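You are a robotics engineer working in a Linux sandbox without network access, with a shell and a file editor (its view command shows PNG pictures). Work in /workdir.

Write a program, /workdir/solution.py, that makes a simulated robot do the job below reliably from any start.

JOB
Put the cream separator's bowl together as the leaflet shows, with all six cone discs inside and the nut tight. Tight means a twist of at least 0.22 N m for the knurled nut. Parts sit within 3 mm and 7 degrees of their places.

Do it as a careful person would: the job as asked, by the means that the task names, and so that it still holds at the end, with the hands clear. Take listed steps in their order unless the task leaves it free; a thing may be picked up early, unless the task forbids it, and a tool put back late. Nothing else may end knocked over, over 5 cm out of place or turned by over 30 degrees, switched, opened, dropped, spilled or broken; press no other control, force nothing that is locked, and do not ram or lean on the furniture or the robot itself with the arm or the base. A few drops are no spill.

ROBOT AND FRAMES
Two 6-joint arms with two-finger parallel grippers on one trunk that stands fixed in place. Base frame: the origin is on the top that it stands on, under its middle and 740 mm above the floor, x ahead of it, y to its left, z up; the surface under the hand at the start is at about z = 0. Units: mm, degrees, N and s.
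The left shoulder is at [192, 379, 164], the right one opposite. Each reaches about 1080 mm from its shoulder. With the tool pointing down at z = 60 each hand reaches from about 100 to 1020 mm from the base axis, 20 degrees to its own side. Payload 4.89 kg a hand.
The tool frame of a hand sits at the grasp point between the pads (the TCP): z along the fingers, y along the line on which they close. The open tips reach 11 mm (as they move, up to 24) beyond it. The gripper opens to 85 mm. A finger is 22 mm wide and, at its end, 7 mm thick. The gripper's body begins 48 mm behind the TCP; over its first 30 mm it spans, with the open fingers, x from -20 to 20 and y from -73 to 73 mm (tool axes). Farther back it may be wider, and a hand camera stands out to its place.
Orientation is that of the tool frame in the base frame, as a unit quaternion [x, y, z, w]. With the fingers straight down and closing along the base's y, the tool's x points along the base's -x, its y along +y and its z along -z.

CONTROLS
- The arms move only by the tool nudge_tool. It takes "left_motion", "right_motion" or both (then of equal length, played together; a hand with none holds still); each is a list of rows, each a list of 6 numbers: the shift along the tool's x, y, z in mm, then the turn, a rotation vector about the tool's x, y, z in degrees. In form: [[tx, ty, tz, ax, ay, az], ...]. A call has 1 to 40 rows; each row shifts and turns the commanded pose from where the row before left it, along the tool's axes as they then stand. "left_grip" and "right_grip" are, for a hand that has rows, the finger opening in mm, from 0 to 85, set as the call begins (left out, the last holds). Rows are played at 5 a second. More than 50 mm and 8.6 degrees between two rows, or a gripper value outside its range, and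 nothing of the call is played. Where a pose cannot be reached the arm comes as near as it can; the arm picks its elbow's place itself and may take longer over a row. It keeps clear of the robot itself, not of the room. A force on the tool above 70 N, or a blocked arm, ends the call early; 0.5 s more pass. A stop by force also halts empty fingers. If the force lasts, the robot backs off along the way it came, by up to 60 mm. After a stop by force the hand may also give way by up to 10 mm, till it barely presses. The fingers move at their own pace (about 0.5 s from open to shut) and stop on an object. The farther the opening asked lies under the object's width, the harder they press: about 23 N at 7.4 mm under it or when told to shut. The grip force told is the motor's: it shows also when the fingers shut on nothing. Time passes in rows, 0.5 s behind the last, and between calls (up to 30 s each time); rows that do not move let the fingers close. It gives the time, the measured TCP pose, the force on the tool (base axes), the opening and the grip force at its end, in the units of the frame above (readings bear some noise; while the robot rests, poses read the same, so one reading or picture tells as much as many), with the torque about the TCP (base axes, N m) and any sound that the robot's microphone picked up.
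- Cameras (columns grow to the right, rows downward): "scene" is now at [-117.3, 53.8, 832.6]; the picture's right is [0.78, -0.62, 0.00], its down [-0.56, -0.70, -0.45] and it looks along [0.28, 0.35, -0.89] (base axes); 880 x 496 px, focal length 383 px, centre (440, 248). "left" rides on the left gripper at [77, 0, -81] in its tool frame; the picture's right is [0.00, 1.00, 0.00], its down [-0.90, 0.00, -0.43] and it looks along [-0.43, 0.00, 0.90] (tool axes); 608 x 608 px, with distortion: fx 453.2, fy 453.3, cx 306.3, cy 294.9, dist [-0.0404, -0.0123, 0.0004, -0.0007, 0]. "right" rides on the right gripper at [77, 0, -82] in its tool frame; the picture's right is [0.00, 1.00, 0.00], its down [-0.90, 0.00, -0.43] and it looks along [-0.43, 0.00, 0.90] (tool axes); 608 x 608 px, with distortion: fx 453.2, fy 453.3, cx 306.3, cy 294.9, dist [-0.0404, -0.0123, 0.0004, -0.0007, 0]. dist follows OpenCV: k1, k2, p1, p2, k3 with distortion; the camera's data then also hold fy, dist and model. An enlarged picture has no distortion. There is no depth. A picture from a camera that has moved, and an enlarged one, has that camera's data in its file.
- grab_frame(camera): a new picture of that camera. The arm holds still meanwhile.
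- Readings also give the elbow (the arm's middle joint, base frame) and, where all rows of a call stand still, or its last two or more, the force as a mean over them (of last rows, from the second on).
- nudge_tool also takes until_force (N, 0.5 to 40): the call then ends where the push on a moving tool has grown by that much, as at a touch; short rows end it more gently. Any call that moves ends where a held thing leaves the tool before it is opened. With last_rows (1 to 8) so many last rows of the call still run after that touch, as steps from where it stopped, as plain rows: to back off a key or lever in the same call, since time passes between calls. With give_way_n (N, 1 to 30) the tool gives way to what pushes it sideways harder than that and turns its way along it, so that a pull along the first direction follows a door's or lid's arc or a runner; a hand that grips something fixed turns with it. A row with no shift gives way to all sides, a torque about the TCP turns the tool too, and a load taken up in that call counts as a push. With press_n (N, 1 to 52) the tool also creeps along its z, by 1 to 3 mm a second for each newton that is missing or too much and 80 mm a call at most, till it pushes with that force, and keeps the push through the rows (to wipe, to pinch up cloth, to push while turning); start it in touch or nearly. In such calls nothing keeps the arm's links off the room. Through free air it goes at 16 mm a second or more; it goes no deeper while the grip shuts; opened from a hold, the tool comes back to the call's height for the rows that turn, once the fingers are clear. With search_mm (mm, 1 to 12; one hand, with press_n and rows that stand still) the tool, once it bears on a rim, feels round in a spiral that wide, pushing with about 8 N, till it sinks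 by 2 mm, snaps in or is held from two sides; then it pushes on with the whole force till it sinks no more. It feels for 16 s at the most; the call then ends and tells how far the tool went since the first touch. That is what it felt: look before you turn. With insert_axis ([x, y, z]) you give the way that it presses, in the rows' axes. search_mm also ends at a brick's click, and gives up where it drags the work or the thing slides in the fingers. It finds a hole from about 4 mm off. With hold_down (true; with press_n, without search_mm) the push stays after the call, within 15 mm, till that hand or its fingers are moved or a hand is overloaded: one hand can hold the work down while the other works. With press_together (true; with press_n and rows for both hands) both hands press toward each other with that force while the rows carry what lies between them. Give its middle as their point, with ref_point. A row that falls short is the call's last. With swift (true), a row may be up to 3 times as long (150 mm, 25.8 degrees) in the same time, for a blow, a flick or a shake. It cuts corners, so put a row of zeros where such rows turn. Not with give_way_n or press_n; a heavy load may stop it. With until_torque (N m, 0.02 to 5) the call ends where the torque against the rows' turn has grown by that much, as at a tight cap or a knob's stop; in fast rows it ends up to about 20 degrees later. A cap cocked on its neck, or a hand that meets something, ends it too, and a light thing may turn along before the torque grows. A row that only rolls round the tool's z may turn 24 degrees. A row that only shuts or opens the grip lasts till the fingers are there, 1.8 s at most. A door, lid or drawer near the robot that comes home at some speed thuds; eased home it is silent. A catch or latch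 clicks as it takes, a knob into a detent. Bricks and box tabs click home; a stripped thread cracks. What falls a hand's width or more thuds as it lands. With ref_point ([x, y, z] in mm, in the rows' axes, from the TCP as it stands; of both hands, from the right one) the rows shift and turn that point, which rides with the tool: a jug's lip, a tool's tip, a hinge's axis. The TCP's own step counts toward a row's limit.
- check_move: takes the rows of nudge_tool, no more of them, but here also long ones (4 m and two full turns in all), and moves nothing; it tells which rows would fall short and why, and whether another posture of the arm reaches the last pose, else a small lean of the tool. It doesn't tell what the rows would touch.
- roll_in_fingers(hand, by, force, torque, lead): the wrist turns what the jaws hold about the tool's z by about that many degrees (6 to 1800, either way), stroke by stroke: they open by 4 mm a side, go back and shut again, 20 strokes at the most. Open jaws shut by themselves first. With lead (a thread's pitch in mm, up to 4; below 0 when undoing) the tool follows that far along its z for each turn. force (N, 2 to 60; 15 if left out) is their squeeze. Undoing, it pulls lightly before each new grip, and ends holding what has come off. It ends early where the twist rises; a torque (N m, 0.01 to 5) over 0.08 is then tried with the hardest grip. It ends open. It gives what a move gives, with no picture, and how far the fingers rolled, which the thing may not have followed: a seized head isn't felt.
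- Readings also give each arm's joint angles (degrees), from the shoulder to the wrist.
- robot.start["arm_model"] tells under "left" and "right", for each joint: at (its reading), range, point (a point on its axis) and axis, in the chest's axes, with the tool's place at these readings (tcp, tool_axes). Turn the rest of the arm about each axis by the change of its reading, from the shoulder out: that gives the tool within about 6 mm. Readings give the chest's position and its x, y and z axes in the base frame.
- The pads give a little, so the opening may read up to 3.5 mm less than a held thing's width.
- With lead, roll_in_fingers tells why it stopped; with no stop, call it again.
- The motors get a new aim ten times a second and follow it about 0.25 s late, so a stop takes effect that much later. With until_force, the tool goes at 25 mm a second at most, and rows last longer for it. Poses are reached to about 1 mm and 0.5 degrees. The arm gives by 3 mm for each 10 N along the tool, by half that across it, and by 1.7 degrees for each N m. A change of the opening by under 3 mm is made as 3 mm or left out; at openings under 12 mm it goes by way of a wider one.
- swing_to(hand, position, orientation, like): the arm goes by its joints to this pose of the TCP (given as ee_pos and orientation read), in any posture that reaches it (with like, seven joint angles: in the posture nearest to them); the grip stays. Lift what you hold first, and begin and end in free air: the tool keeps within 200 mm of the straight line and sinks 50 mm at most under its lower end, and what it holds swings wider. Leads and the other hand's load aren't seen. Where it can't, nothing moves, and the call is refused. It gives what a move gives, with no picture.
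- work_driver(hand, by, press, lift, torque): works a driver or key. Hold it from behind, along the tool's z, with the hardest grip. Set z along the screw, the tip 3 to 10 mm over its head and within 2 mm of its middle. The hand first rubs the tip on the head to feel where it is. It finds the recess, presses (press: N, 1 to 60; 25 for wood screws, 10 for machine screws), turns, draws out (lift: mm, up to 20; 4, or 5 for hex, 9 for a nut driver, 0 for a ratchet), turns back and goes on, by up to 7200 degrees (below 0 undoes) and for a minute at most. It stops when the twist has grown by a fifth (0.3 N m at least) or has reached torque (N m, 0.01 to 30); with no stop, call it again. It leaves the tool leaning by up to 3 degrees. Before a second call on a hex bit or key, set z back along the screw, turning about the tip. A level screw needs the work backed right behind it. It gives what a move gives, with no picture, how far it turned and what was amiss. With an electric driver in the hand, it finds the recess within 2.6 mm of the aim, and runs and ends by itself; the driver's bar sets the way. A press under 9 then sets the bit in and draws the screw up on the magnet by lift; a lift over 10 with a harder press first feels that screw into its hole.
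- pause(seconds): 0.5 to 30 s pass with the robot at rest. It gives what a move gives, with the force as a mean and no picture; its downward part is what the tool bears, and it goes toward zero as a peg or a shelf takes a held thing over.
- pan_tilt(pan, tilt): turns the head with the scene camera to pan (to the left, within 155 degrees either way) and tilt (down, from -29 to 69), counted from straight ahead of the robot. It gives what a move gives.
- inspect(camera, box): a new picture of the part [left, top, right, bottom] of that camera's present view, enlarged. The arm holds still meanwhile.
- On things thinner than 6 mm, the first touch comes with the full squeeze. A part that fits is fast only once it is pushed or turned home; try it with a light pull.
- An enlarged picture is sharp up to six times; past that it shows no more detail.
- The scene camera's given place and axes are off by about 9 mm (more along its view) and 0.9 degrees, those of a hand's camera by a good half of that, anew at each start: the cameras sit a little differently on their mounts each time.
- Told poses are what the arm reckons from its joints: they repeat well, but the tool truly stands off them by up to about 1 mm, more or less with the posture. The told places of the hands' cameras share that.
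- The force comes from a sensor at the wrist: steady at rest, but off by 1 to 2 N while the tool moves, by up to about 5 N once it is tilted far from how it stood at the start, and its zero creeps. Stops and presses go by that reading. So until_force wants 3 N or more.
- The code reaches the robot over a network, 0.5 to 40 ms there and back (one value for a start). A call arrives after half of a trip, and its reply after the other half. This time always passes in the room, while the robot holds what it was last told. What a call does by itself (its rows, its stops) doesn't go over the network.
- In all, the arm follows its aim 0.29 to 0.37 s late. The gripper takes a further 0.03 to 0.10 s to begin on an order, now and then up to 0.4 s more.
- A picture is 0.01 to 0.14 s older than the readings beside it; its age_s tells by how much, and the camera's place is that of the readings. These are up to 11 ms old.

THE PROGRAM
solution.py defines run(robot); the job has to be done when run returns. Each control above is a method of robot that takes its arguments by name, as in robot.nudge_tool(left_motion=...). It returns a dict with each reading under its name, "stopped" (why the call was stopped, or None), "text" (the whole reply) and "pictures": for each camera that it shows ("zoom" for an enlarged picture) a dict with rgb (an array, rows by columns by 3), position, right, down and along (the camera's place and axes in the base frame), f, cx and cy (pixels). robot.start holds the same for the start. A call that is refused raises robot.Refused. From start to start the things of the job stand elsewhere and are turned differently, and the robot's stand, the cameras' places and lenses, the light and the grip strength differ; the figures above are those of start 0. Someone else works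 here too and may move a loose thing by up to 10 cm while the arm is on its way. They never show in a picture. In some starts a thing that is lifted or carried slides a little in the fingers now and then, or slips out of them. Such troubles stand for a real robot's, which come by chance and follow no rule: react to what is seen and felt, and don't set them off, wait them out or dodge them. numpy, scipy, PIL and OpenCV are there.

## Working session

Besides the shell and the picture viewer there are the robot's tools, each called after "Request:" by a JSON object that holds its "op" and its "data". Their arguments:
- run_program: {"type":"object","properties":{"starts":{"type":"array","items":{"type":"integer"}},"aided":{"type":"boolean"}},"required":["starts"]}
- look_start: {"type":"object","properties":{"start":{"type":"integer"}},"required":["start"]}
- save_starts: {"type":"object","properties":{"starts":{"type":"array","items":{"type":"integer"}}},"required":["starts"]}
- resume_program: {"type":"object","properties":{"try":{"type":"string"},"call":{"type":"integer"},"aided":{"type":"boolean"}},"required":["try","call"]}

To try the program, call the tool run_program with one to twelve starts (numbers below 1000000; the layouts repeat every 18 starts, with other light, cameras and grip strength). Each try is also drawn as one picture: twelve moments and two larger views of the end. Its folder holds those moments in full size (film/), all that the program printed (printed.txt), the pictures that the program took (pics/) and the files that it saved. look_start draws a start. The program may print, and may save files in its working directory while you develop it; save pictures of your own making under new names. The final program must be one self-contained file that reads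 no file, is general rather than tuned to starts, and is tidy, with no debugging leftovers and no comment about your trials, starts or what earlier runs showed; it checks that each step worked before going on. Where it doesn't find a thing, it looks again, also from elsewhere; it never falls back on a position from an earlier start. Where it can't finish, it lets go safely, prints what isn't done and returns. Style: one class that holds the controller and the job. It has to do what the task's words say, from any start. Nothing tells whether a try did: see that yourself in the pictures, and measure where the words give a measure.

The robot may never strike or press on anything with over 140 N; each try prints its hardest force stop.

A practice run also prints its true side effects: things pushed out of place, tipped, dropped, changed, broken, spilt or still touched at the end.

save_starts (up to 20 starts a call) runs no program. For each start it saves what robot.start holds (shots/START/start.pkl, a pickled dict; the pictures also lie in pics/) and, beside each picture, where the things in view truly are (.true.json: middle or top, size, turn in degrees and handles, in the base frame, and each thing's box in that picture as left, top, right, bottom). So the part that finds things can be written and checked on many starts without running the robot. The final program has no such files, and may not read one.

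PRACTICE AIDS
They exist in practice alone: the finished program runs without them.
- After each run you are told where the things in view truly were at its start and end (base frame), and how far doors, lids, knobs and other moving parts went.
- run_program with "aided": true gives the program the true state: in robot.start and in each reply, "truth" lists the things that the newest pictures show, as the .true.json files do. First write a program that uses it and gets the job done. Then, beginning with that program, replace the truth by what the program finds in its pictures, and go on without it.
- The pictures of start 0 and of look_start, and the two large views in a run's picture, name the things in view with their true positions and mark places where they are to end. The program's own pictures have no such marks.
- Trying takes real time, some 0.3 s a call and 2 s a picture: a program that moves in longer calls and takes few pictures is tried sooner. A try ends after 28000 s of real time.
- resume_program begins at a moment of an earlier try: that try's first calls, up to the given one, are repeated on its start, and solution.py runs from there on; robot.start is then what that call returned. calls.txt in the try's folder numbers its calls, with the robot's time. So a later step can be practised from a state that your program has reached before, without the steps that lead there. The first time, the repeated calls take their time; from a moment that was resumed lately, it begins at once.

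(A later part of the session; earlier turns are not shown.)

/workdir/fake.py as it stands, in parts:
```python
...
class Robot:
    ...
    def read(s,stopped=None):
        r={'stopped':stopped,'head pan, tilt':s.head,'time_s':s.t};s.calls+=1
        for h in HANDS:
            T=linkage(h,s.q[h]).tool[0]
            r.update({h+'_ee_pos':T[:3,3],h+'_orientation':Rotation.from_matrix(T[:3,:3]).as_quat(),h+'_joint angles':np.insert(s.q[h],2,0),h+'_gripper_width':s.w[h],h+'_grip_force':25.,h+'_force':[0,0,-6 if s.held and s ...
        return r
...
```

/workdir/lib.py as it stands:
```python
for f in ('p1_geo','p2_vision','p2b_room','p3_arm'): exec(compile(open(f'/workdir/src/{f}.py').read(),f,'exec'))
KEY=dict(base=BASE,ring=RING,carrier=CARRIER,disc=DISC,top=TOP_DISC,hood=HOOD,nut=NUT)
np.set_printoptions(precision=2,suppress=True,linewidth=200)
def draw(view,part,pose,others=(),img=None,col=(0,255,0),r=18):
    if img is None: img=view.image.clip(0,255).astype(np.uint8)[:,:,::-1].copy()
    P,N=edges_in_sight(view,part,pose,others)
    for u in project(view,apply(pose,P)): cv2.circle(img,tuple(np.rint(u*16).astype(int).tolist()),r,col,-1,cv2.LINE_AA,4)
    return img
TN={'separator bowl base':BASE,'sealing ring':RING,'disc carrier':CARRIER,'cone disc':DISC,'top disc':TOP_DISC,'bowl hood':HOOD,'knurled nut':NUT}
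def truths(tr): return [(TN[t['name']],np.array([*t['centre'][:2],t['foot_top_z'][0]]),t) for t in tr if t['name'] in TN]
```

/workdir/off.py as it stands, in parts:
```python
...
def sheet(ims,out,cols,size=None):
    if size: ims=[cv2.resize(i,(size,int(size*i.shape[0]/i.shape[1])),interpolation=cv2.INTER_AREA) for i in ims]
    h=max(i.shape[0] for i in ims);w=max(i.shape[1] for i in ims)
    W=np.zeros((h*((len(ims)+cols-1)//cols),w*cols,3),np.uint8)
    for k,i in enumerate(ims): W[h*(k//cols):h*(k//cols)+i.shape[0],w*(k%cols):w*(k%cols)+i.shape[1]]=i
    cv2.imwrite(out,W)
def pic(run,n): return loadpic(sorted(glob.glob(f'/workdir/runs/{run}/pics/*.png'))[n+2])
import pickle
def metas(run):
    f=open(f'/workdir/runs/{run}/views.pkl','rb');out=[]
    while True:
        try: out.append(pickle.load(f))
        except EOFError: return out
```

View /workdir/pics/l.png

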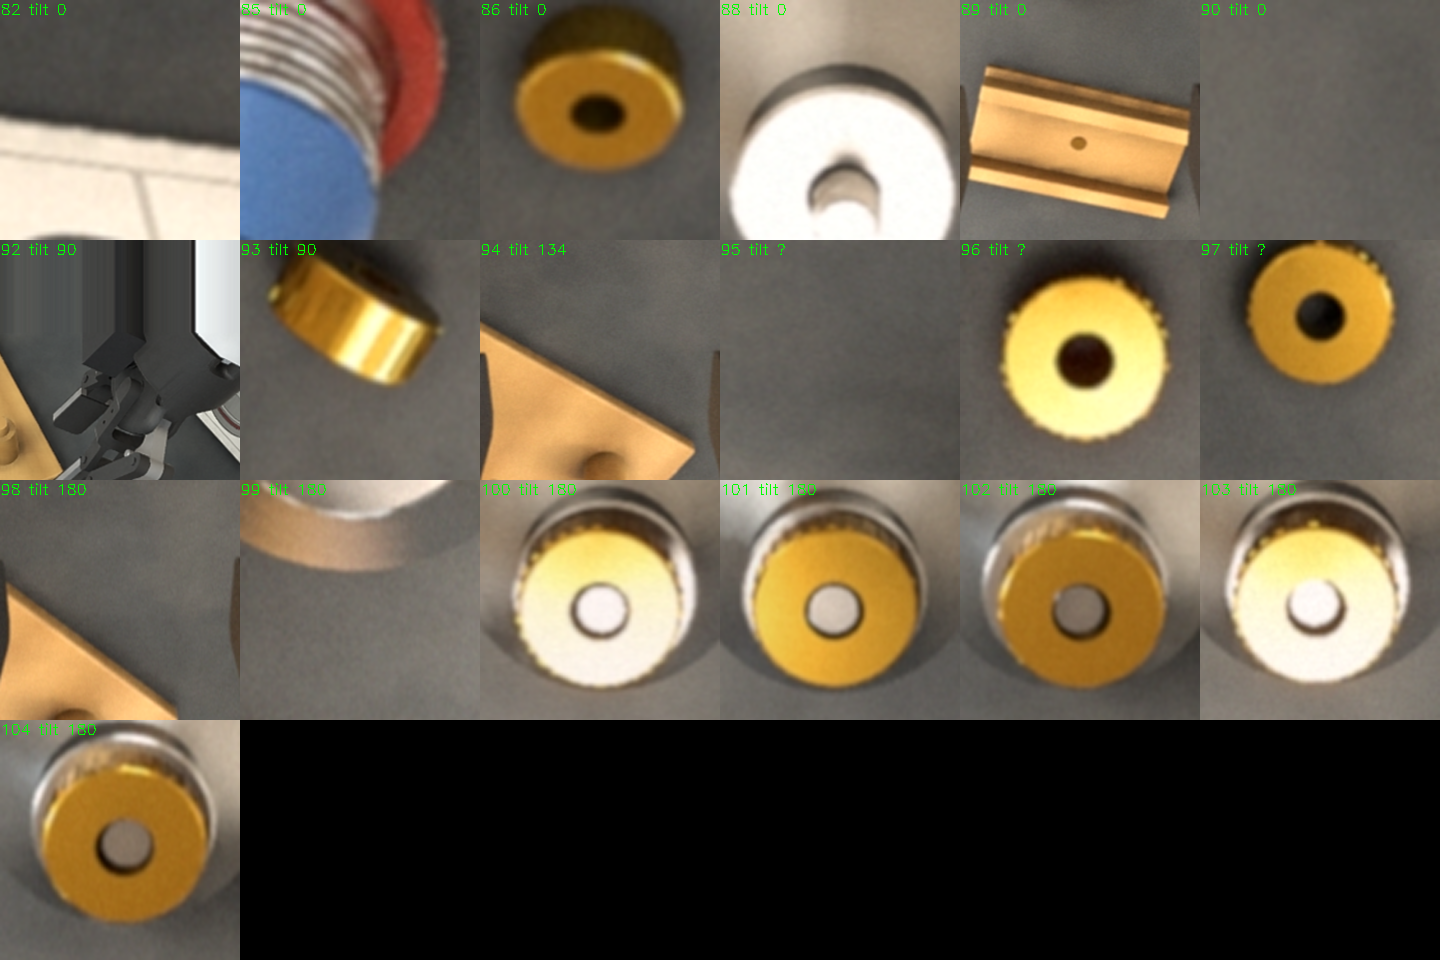

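```bash
cd /workdir; f(){ awk "/^EXP drop $2/{p=1} p" runs/032_start$1/log.txt | grep -E "^(STUDY|TAKE|PUTDOWN|TROUBLE|SEAT|LOCATE|LOAD|EXP)" | python3 -c "
import sys,re
for l in list(sys.stdin)[:$3]:
    if l.startswith('TROUBLE'):
        m=re.findall(r\"\('$4[^)]*\)\",l);print(l.split('|')[0][:90],m)
    else: print(l.strip()[:150])
"; }; echo 270; f 270 disc 12 "disc c"; echo 272; f 272 disc 16 "disc c"; echo 277; f 277 disc 36 "disc c"; echo 277t; f 277 top 16 "top"; echo 279;  f 279 disc 12 "disc c"; echo 283; f 283 top 5 top; echo 286; f 286 top 5 top; echo 287; f 287 hood 5 bowl
```

```text
270
EXP drop disc carrier 32.5242668738328
TROUBLE the disc carrier slipped out of the fingers  ["('disc carr', [134.0, 245.0, 25.0], 0)"]
TROUBLE the disc carrier is not on the spindle  ["('disc carr', [269.0, 531.0, 25.0], 146)"]
TROUBLE neither hand can get at the disc carrier  ["('disc carr', [269.0, 531.0, 25.0], 146)"]
TAKE left base [301.2 494.8   0. ]
LOCATE base [301.6 494.5   0. ] lean 0.0 yaw 0.0 | err [ 0.6 -0.5 -0.5] tilt 0
PUTDOWN left base tilt -15
LOAD moved [0.1 0.1 0.1] [-0.2 -0.2  0. ] base [360.3 180.  126.4] lean 0.4 yaw -60.0 | err [ 0.2 -0.8 -0.1] tilt 0
TAKE left disc carrier [285.2 512.1  44.8]
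STUDY disc carrier [296.3 570.1  25.6] lean 112.9 yaw -94.3 | err [-0.2  0.2 -0.9] tilt 113 dyaw -9.3
TROUBLE the left hand cannot get at the disc carrier  ["('disc carr', [278.0, 557.0, 17.0], 113)"]
TROUBLE neither hand can get at the disc carrier  ["('disc carr', [278.0, 557.0, 17.0], 113)"]
272
EXP drop disc carrier 29.91979386131571
TROUBLE the disc carrier slipped out of the fingers  ["('disc carr', [343.0, 71.0, 25.0], 0)"]
TROUBLE the disc carrier is not on the spindle  ["('disc carr', [204.0, 49.0, 18.0], 111)"]
TROUBLE the disc carrier is nowhere to be seen  ["('disc carr', [204.0, 49.0, 18.0], 111)"]
TROUBLE no clear way for the left hand  ["('disc carr', [204.0, 49.0, 18.0], 111)"]
TAKE left disc carrier [215.6  18.4  27.6]
LOCATE hood [ 324.6 -245.     0. ] lean 0.0 yaw -0.0 | err [ 1.6 -1.   0. ] tilt 0
LOCATE hood [ 327.6 -243.3    0. ] lean 0.0 yaw -0.0 | err [4.6 0.7 0. ] tilt 0
LOCATE hood [ 325.6 -241.8    0. ] lean 0.0 yaw -0.0 | err [2.6 2.2 0. ] tilt 0
LOCATE hood [ 320.7 -242.4    0. ] lean 0.0 yaw -0.0 | err [-2.3  1.6 -0. ] tilt 0
LOCATE hood [ 320.9 -243.3    0. ] lean 0.0 yaw -0.0 | err [-2.1  0.7  0. ] tilt 0
LOCATE hood [ 319.3 -246.8    0. ] lean 0.0 yaw 0.0 | err [-3.7 -2.8  0. ] tilt 0
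LOCATE hood [ 322.3 -245.9    0. ] lean 0.0 yaw -0.0 | err [-0.7 -1.9  0. ] tilt 0
STUDY disc carrier [216.5  29.9  26.1] lean 111.2 yaw 54.5 | err [ 0.   0.1 -0.8] tilt 111 dyaw -10.5
TROUBLE the fingers met something 16 mm above their hold on the disc carrier  ["('disc carr', [204.0, 49.0, 18.0], 111)"]
TAKE right disc carrier [216.5  29.9  26.1]
277
EXP drop disc carrier 21.121837872781782
TROUBLE the disc carrier slipped out of the fingers  ["('disc carr', [161.0, 336.0, 25.0], 0)"]
TROUBLE the disc carrier is not on the spindle  ["('disc carr', [208.0, 306.0, 18.0], 111)"]
TAKE right disc carrier [183.1 322.   34.4]
STUDY disc carrier [190.9 320.3  26.8] lean 110.9 yaw 73.0 | err [ 0.5 -0.2  0.1] tilt 111 dyaw 22.0
TROUBLE the fingers met something 29 mm above their hold on the disc carrier  ["('disc carr', [208.0, 306.0, 18.0], 111)"]
TAKE left disc carrier [190.9 320.3  26.8]
LOCATE top disc [121.1 168.9   0. ] lean 0.0 yaw -0.0 | err [ 6.1 -0.1 -0.5] tilt 0
LOCATE top disc [120.9 166.6   0. ] lean 0.0 yaw -0.0 | err [ 5.9 -2.4 -0.5] tilt 0
LOCATE top disc [120.2 166.3   0. ] lean 0.0 yaw -0.0 | err [ 5.2 -2.7 -0.5] tilt 0
LOCATE top disc [117.1 175.6   0. ] lean 0.0 yaw 0.0 | err [ 2.1  6.6 -0.5] tilt 0
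LOCATE top disc [117.4 174.9   0. ] lean 0.0 yaw 0.0 | err [ 2.4  5.9 -0.5] tilt 0
LOCATE top disc [108.1 171.6   0. ] lean 0.0 yaw -0.0 | err [-6.9  2.6 -0.5] tilt 0
LOCATE top disc [108.3 171.5   0. ] lean 0.0 yaw -0.0 | err [-6.7  2.5 -0.5] tilt 0
STUDY disc carrier [191.3 322.2  28.7] lean 111.2 yaw 72.6 | err [0.6 0.4 1.8] tilt 111 dyaw 22.6
TROUBLE the fingers met something 28 mm above their hold on the disc carrier  ["('disc carr', [208.0, 307.0, 18.0], 111)"]
TAKE right disc carrier [191.3 322.2  28.7]
STUDY disc carrier [191.  323.6  27.3] lean 111.3 yaw 72.4 | err [ 0.3 -0.4  0.4] tilt 111 dyaw 23.4
TROUBLE the fingers met something 26 mm above their hold on the disc carrier  ["('disc carr', [208.0, 309.0, 18.0], 111)"]
TAKE left disc carrier [191.  323.6  27.3]
STUDY disc carrier [190.4 324.8  27.4] lean 110.5 yaw 70.8 | err [ 0.4 -0.5  0.8] tilt 111 dyaw 22.8
PUTDOWN left disc carrier tilt 90
LOAD moved [-0.2  1.6  0.3] [1.6 2.  0.9] disc carrier [199.1 299.4 141.1] lean 32.8 yaw 145.4 | err [-0.4 -0.2  0.7] tilt 32 dyaw 4.4
TROUBLE the disc carrier met something on its way down  ["('disc carr', [195.0, 312.0, 161.0], 32)"]
PUTDOWN left disc carrier tilt 88
LOAD moved [-0.  -0.1 -0. ] [-0.1  0.  -0.2] disc carrier [200.2 300.5 140.3] lean 29.9 yaw 143.5 | err [-0.8  0.   0.5] tilt 30 dyaw 3.5
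TROUBLE the disc carrier met something on its way down  ["('disc carr', [197.0, 312.0, 161.0], 30)"]
PUTDOWN left disc carrier tilt 88
LOAD moved [ 0.  0. -0.] [ 0. -0. -0.] disc carrier [199.6 299.6 140.4] lean 29.9 yaw 143.4 | err [-0.4 -0.9  0.6] tilt 30 dyaw 3.4
PUTDOWN left disc carrier tilt 88
LOAD moved [0. 0. 0.] [ 0. -0.  0.] disc carrier [200.  300.2 141. ] lean 29.9 yaw 143.6 | err [-1.  -0.3  1.2] tilt 30 dyaw 3.6
TROUBLE the disc carrier met something on its way down  ["('disc carr', [197.0, 312.0, 161.0], 30)"]
PUTDOWN left disc carrier tilt 88
LOAD moved [ 0. -0.  0.] [-0.   0.  -0.1] disc carrier [200.1 299.7 139.9] lean 30.0 yaw 143.4 | err [-0.9 -0.8  1.1] tilt 30 dyaw 3.4
PUTDOWN left disc carrier tilt 88
LOAD moved [ 0. -0.  0.] [-0. -0. -0.] disc carrier [199.5 299.8 140.8] lean 30.0 yaw 144.0 | err [-0.5 -0.6  1. ] tilt 30 dyaw 3.0
277t
EXP drop top disc 17.775159561897077
TROUBLE the top disc slipped out of the fingers  ["('top disc', [115.0, 169.0, 17.0], 0)"]
TROUBLE the top disc is not on the spindle  ["('top disc', [139.0, 235.0, 17.0], 180)"]
TAKE right top disc [137.3 234.1   0. ]
STUDY top disc [138.9 234.7  33. ] lean 179.8 yaw 120.1 | err [-0.1 -0.3 -0.5] tilt 180
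TROUBLE the right hand cannot get at the top disc  ["('top disc', [139.0, 235.0, 17.0], 180)"]
TROUBLE neither hand can get at the top disc  ["('top disc', [139.0, 235.0, 17.0], 180)"]
TAKE right top disc [137.3 234.1   0. ]
STUDY top disc [139.1 234.5  33.1] lean 179.8 yaw -120.0 | err [ 0.1 -0.5 -0.4] tilt 180
TROUBLE the right hand cannot get at the top disc  ["('top disc', [139.0, 235.0, 17.0], 180)"]
TROUBLE neither hand can get at the top disc  ["('top disc', [139.0, 235.0, 17.0], 180)"]
TAKE right top disc [137.3 234.1   0. ]
STUDY top disc [139.4 234.7  33. ] lean 179.9 yaw 0.0 | err [ 0.4 -0.3 -0.5] tilt 180
TROUBLE the right hand cannot get at the top disc  ["('top disc', [139.0, 235.0, 17.0], 180)"]
TROUBLE neither hand can get at the top disc  ["('top disc', [139.0, 235.0, 17.0], 180)"]
TAKE right top disc [137.3 234.1   0. ]
279
EXP drop disc carrier 27.107903959241998
TROUBLE the disc carrier slipped out of the fingers  ["('disc carr', [114.0, 157.0, 25.0], 0)"]
TROUBLE the disc carrier is not on the spindle  ["('disc carr', [302.0, 129.0, 18.0], 115)"]
TROUBLE neither hand can get at the disc carrier  ["('disc carr', [302.0, 129.0, 18.0], 115)"]
TAKE right disc carrier [325.2 122.9  33.3]
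STUDY disc carrier [322.1 120.3  27.5] lean 114.6 yaw 113.5 | err [-0.3  0.4 -0.7] tilt 115 dyaw 6.5
TROUBLE the fingers met something 6 mm above their hold on the disc carrier  ["('disc carr', [302.0, 129.0, 18.0], 115)"]
TAKE right disc carrier [322.1 120.3  27.5]
STUDY disc carrier [322.3 120.3  27.3] lean 114.4 yaw 91.9 | err [ 0.   0.7 -0.8] tilt 115 dyaw -15.1
TROUBLE the fingers met something 13 mm above their hold on the disc carrier  ["('disc carr', [302.0, 129.0, 18.0], 115)"]
TAKE right disc carrier [322.3 120.3  27.3]
STUDY disc carrier [322.4 120.2  26.9] lean 114.6 yaw 92.1 | err [ 0.2  0.6 -1.3] tilt 115 dyaw -14.9
283
EXP drop top disc 29.641467179368217
TROUBLE the top disc slipped out of the fingers  ["('top disc', [178.0, 51.0, 17.0], 0)"]
TROUBLE the top disc is not on the spindle  ["('top disc', [328.0, 88.0, 17.0], 180)"]
TROUBLE neither hand can get at the top disc  ["('top disc', [328.0, 88.0, 17.0], 180)"]
TROUBLE neither hand can get at the top disc  ["('top disc', [328.0, 88.0, 17.0], 180)"]
286
EXP drop top disc 23.351227488859568
TROUBLE the top disc slipped out of the fingers  ["('top disc', [336.0, 199.0, 17.0], 0)"]
TROUBLE the top disc is not on the spindle  ["('top disc', [119.0, -44.0, 21.0], 117)"]
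TROUBLE neither hand can get at the top disc  ["('top disc', [119.0, -44.0, 21.0], 117)"]
TROUBLE neither hand can get at the top disc  ["('top disc', [119.0, -44.0, 21.0], 117)"]
287
EXP drop hood 17.094715215008556
TROUBLE the hood slipped out of the fingers  ["('bowl hood', [131.0, -62.0, 36.0], 0)"]
TROUBLE the base is no longer where it was seen  ["('bowl hood', [319.0, 159.0, 71.0], 8)"]
TROUBLE the base is no longer where it was seen  ["('bowl hood', [319.0, 159.0, 71.0], 8)"]
TROUBLE the base is no longer where it was seen  ["('bowl hood', [319.0, 159.0, 71.0], 8)"]
```

```bash
cd /workdir; ls runs/032_start274/pics | sed -n '180,200p' | tr '\n' ' '; ls runs/032_start272/pics/*.png | wc -l; ls runs/032_start274/pics/*.png | wc -l; ls runs/032_start274/pics/*.png | tail -22 | xargs -n1 basename | tr '\n' ' '
```

```text
350_zoom.png 362_zoom.json 362_zoom.png 364_zoom.json 364_zoom.png 371_zoom.json 371_zoom.png 377_zoom.json 377_zoom.png 388_zoom.json 388_zoom.png 390_zoom.json 390_zoom.png 392_zoom.json 392_zoom.png 398_zoom.json 398_zoom.png 404_zoom.json 404_zoom.png 407_zoom.json 407_zoom.png 92
117
390_zoom.png 392_zoom.png 398_zoom.png 404_zoom.png 407_zoom.png 409_zoom.png 415_zoom.png 423_zoom.png 425_zoom.png 427_zoom.png 438_zoom.png 440_zoom.png 442_zoom.png 510_zoom.png 577_zoom.png 645_zoom.png 712_zoom.png 778_zoom.png 845_zoom.png 910_zoom.png 912_zoom.png 979_zoom.png 
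```

```bash
cd /workdir; ls runs/032_start274/pics/*.png | xargs -n1 basename | sed -n '1,6p;78,92p' | tr '\n' ' '; echo; g(){ awk "/^EXP drop $2/{p=1} p" runs/032_start$1/log.txt | grep -E -B1 "^TROUBLE the (fingers met|disc carrier met)" | grep until | cut -c1-170 | head -$3; }; for s in 272 277 279; do echo $s; g $s disc 7; done
python3 - <<'EOF'
import re
s=open('/workdir/off.py').read()
s=s.replace("sorted(glob.glob(f'/workdir/runs/{run}/pics/*.png'))[n+2]","sorted(glob.glob(f'/workdir/runs/{run}/pics/*.png'),key=lambda f:int(f.split('/')[-1].split('_')[0]))[n+2]")
open('/workdir/off.py','w').write(s)
exec(open('/workdir/lib.py').read())
from off import pic,metas,sheet
ims=[]
for s,nm,lo in ((270,'disc carrier',100),(272,'disc carrier',100),(277,'disc carrier',100),(279,'disc carrier',100),(286,'top disc',100),(283,'top disc',100),(287,'bowl hood',6)):
    run=f'032_start{s}';best=[]
    for m in metas(run):
        t=[t for t in m['truth'] if t['name']==nm and t['tilt']>lo]
        if t and m['tool'] is not None and not m['load']:
            l=(np.array(t[0]['centre'])-m['pose'][:3,3])@m['pose'][:3,:3];u=l[:2]/l[2]*m['f']+m['centre']
            best.append((np.linalg.norm(u-[304,240])+l[2]/3,m['n']))
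    if not best: continue
    a=cv2.resize(pic(run,min(best)[1])['rgb'][:,:,::-1],(380,380),interpolation=cv2.INTER_AREA);cv2.putText(a,str(s),(0,16),0,.6,(0,255,0));ims.append(a)
sheet(ims,'pics/l.png',4)
EOF
```

```text
000_left.png 000_right.png 000_scene.png 002_scene.png 004_scene.png 006_scene.png 302_zoom.png 304_zoom.png 315_zoom.png 317_zoom.png 319_zoom.png 321_zoom.png 327_zoom.png 334_zoom.png 336_zoom.png 343_zoom.png 345_zoom.png 347_zoom.png 350_zoom.png 362_zoom.png 364_zoom.png 
272
  #185 t587.6 (4) l rows2 {'until_force': 5} [197.2, 60.8, 41.5] [ 44.   1. 154. 175.  82. 168.] F [-0.3, -0.1, 0.8] Tz -0.01 w 33.1 0.1 row 2 (left hand): TOUCH 
  #195 t628.8 (5) r rows2 {'until_force': 5} [196.7, 59.8, 38.6] [ 68.  22. 114. 128. 111. -54.] F [-0.8, 1.0, 1.6] Tz -0.07 w 32.9 0.0 row 2 (right hand): TOUCH 
  #203 t669.2 (4) l rows2 {'until_force': 5} [197.2, 61.3, 42.1] [ 42.   0. 155. 175.  80. -14.] F [-0.7, -0.5, 1.2] Tz 0.03 w 33.1 0.0 row 2 (left hand): TOUCH 
  #211 t705.8 (4) r rows2 {'until_force': 5} [196.4, 64.2, 41.6] [ 71.  30. 100. 102. 115. 134.] F [-0.7, 2.4, 1.7] Tz -0.07 w 32.9 0.0 row 2 (right hand): TOUCH 
  #220 t741.4 (5) l rows2 {'until_force': 5} [198.7, 60.2, 42.4] [ 42.   1. 155. 176.  80. 165.] F [-0.3, -0.5, 1.2] Tz -0.03 w 33.1 0.0 row 2 (left hand): TOUCH 
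  #228 t783.6 (4) r rows2 {'until_force': 5} [196.7, 59.1, 40.5] [ 67.  22. 111. 122. 108. 126.] F [-0.4, 1.4, 0.5] Tz -0.07 w 32.9 0.6 row 2 (right hand): TOUCH 
  #237 t817.7 (4) l rows2 {'until_force': 5} [197.9, 61.1, 42.1] [ 42.   0. 155. 174.  80. -14.] F [-0.6, 0.4, 2.4] Tz 0.0 w 33.1 0.6 row 2 (left hand): TOUCH 
277
  #71 t189.2 (4) r rows2 {'until_force': 5} [215.5, 294.2, 59.9] [ 62.  35. 101. 162.  75. -71.] F [0.2, -0.2, 0.8] Tz 0.03 w 32.6 0.0 row 2 (right hand): TOUCH 
  #94 t264.2 (3) l rows2 {'until_force': 5} [215.4, 295.3, 60.4] [ 28. -16. 150. 117. 114. -12.] F [-1.0, 1.0, -0.9] Tz -0.04 w 33.3 0.0 row 2 (left hand): TOUCH 
  #104 t300.6 (3) r rows2 {'until_force': 5} [214.9, 296.8, 57.4] [ 62.  35. 101. 161.  76. -70.] F [-0.3, -0.8, 0.7] Tz -0.02 w 32.6 0.1 row 2 (right hand): TOUCH 
  #124 t389.8 (8) l rows3 {'until_force': 5} [199.4, 303.2, 81.3] [ 36.   8. 134.  84. 120. -18.] F [-3.8, 1.3, 0.7] Tz -0.22 w 18.9 32.3 row 3 (left hand): TOUCH 
  #129 t398.4 (8) l rows3 {'until_force': 5} [200.1, 303.3, 81.3] [ 36.   8. 133.  84. 120. -18.] F [-2.4, 1.8, -2.8] Tz -0.16 w 18.9 31.8 row 3 (left hand): TOUCH 
  #138 t414.9 (10) l rows3 {'until_force': 5} [199.2, 303.1, 80.4] [ 36.   8. 133.  84. 120. -17.] F [-3.3, 2.5, -0.2] Tz -0.13 w 18.9 31.7 row 3 (left hand): TOUCH 
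  #147 t431.4 (8) l rows3 {'until_force': 5} [199.4, 303.3, 78.6] [ 36.   8. 134.  85. 120. -18.] F [-2.1, 2.1, -3.7] Tz -0.13 w 18.9 32.4 row 3 (left hand): TOUCH 
279
  #67 t149.1 (4) r rows2 {'until_force': 5} [288.4, 138.5, 34.7] [ 69.  38.  92. 114. 128. 100.] F [-0.3, 1.1, 0.9] Tz -0.07 w 33.1 0.2 row 2 (right hand): TOUCH 
  #74 t181.6 (5) r rows2 {'until_force': 5} [287.2, 136.3, 38.9] [ 70.  34. 102. 134. 129.  95.] F [-0.6, 1.4, 2.3] Tz -0.09 w 33.1 0.3 row 2 (right hand): TOUCH 
  #81 t210.5 (5) r rows2 {'until_force': 5} [289.5, 135.0, 39.9] [ 64.  30. 104. 136. 114. -91.] F [0.4, 0.7, 0.7] Tz -0.02 w 33.1 0.4 row 2 (right hand): TOUCH 
  #89 t250.9 (4) r rows2 {'until_force': 5} [286.3, 137.3, 38.1] [ 70.  35. 101. 131. 129.  96.] F [-0.4, 1.0, 0.4] Tz -0.08 w 33.1 0.1 row 2 (right hand): TOUCH 
  #96 t280.6 (4) r rows2 {'until_force': 5} [289.5, 135.5, 40.2] [ 64.  30. 105. 137. 114. -92.] F [-0.6, 0.6, 0.3] Tz -0.01 w 33.1 0.6 row 2 (right hand): TOUCH 
  #105 t318.6 (5) r rows2 {'until_force': 5} [287.2, 137.2, 38.7] [ 70.  35. 101. 131. 129.  96.] F [-0.9, 1.2, 1.3] Tz -0.07 w 33.1 0.5 row 2 (right hand): TOUCH 
  #112 t349.6 (4) r rows2 {'until_force': 5} [289.3, 135.7, 39.2] [ 64.  31. 103. 133. 114. -90.] F [-1.0, 1.3, 1.1] Tz -0.02 w 33.1 0.3 row 2 (right hand): TOUCH 
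```

View /workdir/pics/l.png

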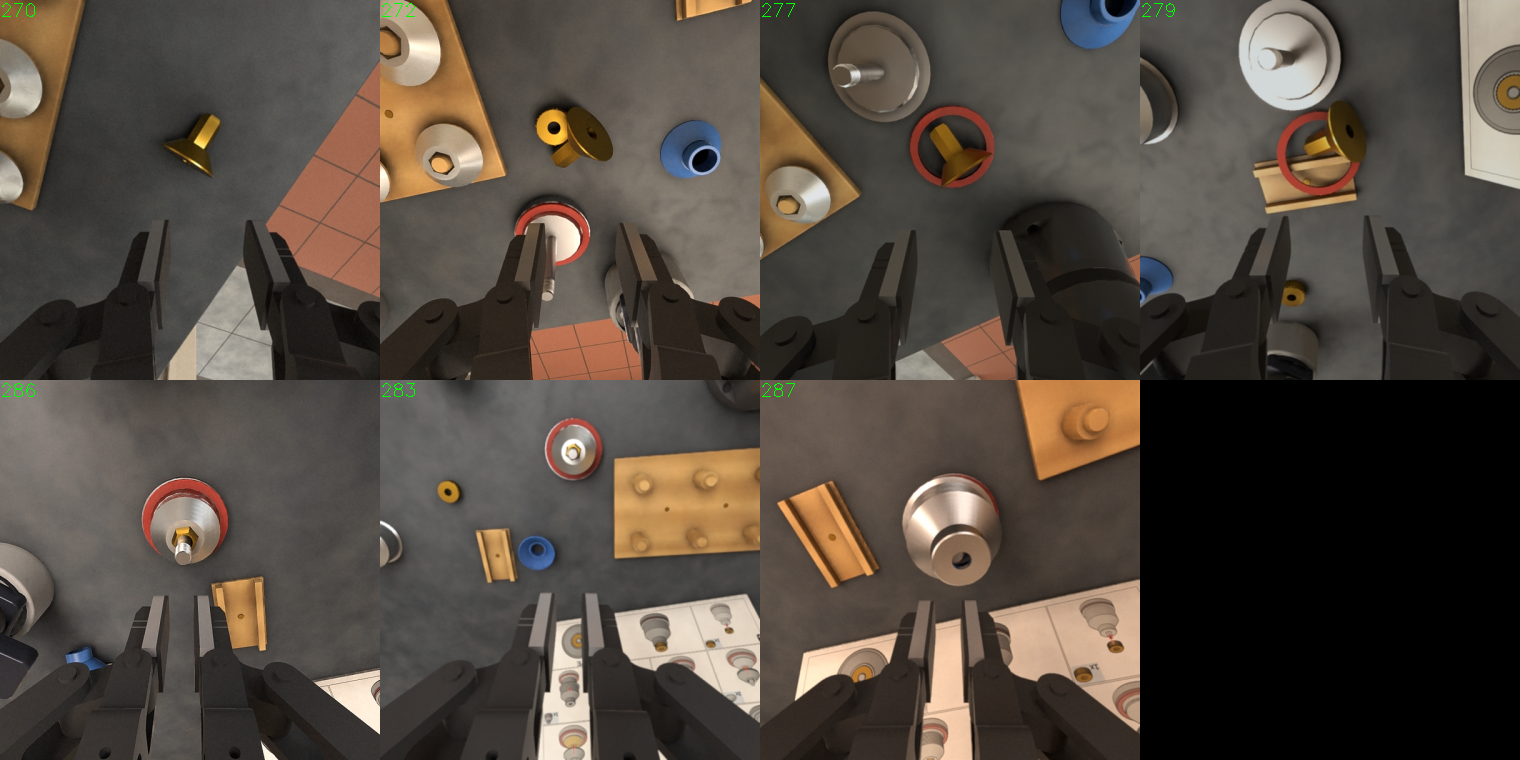

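```bash
cd /workdir && wc -l src/*.py debug.py exp2.py && cat build.sh && cat src/p1_geo.py
```

```text
    82 src/p1_geo.py
   425 src/p2_vision.py
    69 src/p2b_room.py
   193 src/p3_arm.py
   948 src/p4_job.py
    69 debug.py
    20 exp2.py
  1806 total
#!/bin/bash
# build.sh final -> solution.py is the finished program ; build.sh debug -> solution.py wraps it for aided runs
cd /workdir; cat src/p1_geo.py src/p2_vision.py src/p2b_room.py src/p3_arm.py src/p4_job.py > bowl.py
if [ "$1" = final ]; then cp bowl.py solution.py; else cat bowl.py debug.py > solution.py; fi
python3 -m py_compile solution.py
"""Puts a cream separator's bowl together with two arms: ring, carrier, six discs, top disc, hood and nut.

The parts are found by fitting their edges to the pictures. Each one is measured again in the fingers, set on the
spindle under a force guard and checked in its seat. Moves are planned round the room with a model of both arms.
Units are mm, degrees and N; poses are 4x4 matrices in the base frame.
"""
from contextlib import suppress
from itertools import chain
from types import SimpleNamespace as Record

import cv2
import numpy as np
from scipy.optimize import least_squares
from scipy.sparse.csgraph import dijkstra
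from scipy.spatial.distance import cdist
from scipy.spatial.transform import Rotation

# ------------------------------------------------------------------------------------------------------ geometry

UP = np.array([0.0, 0.0, 1.0])


def frame(position=(0, 0, 0), turn=(0, 0, 0)):
    """A pose from a position and a rotation vector."""
    pose = np.eye(4)
    pose[:3, :3] = Rotation.from_rotvec(turn, degrees=True).as_matrix()
    pose[:3, 3] = position
    return pose


def upright(position, yaw=0.0):
    return frame(position, (0, 0, yaw))


def raised(pose, height):
    return frame(height * UP) @ pose


def apply(pose, points):
    return points @ pose[:3, :3].T + pose[:3, 3]


def inverse(pose):
    return np.linalg.inv(pose)


def turn_of(pose):
    return Rotation.from_matrix(pose[:3, :3]).as_rotvec(degrees=True)


def yaw_of(pose):
    return np.degrees(np.arctan2(pose[1, 0], pose[0, 0]))


def lean_of(pose):
    return np.degrees(np.arccos(np.clip(pose[2, 2], -1, 1)))


def apart(first, second):
    """The level distance between two poses."""
    return np.linalg.norm(first[:2, 3] - second[:2, 3])


def heading(degrees):
    """Level unit vectors for these azimuths."""
    angle = np.radians(degrees)
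    return np.stack([np.cos(angle), np.sin(angle), 0 * angle], axis=-1)


def unit(vectors):
    return vectors / (np.linalg.norm(vectors, axis=-1, keepdims=True) + 1e-12)


def wrap(angle, period=360.0):
    return (angle + period / 2) % period - period / 2


def grid(*axes):
    """Every combination of the values along the axes, one to a row."""
    return np.stack(np.meshgrid(*axes, indexing='ij'), axis=-1).reshape(-1, len(axes)).astype(float)
```

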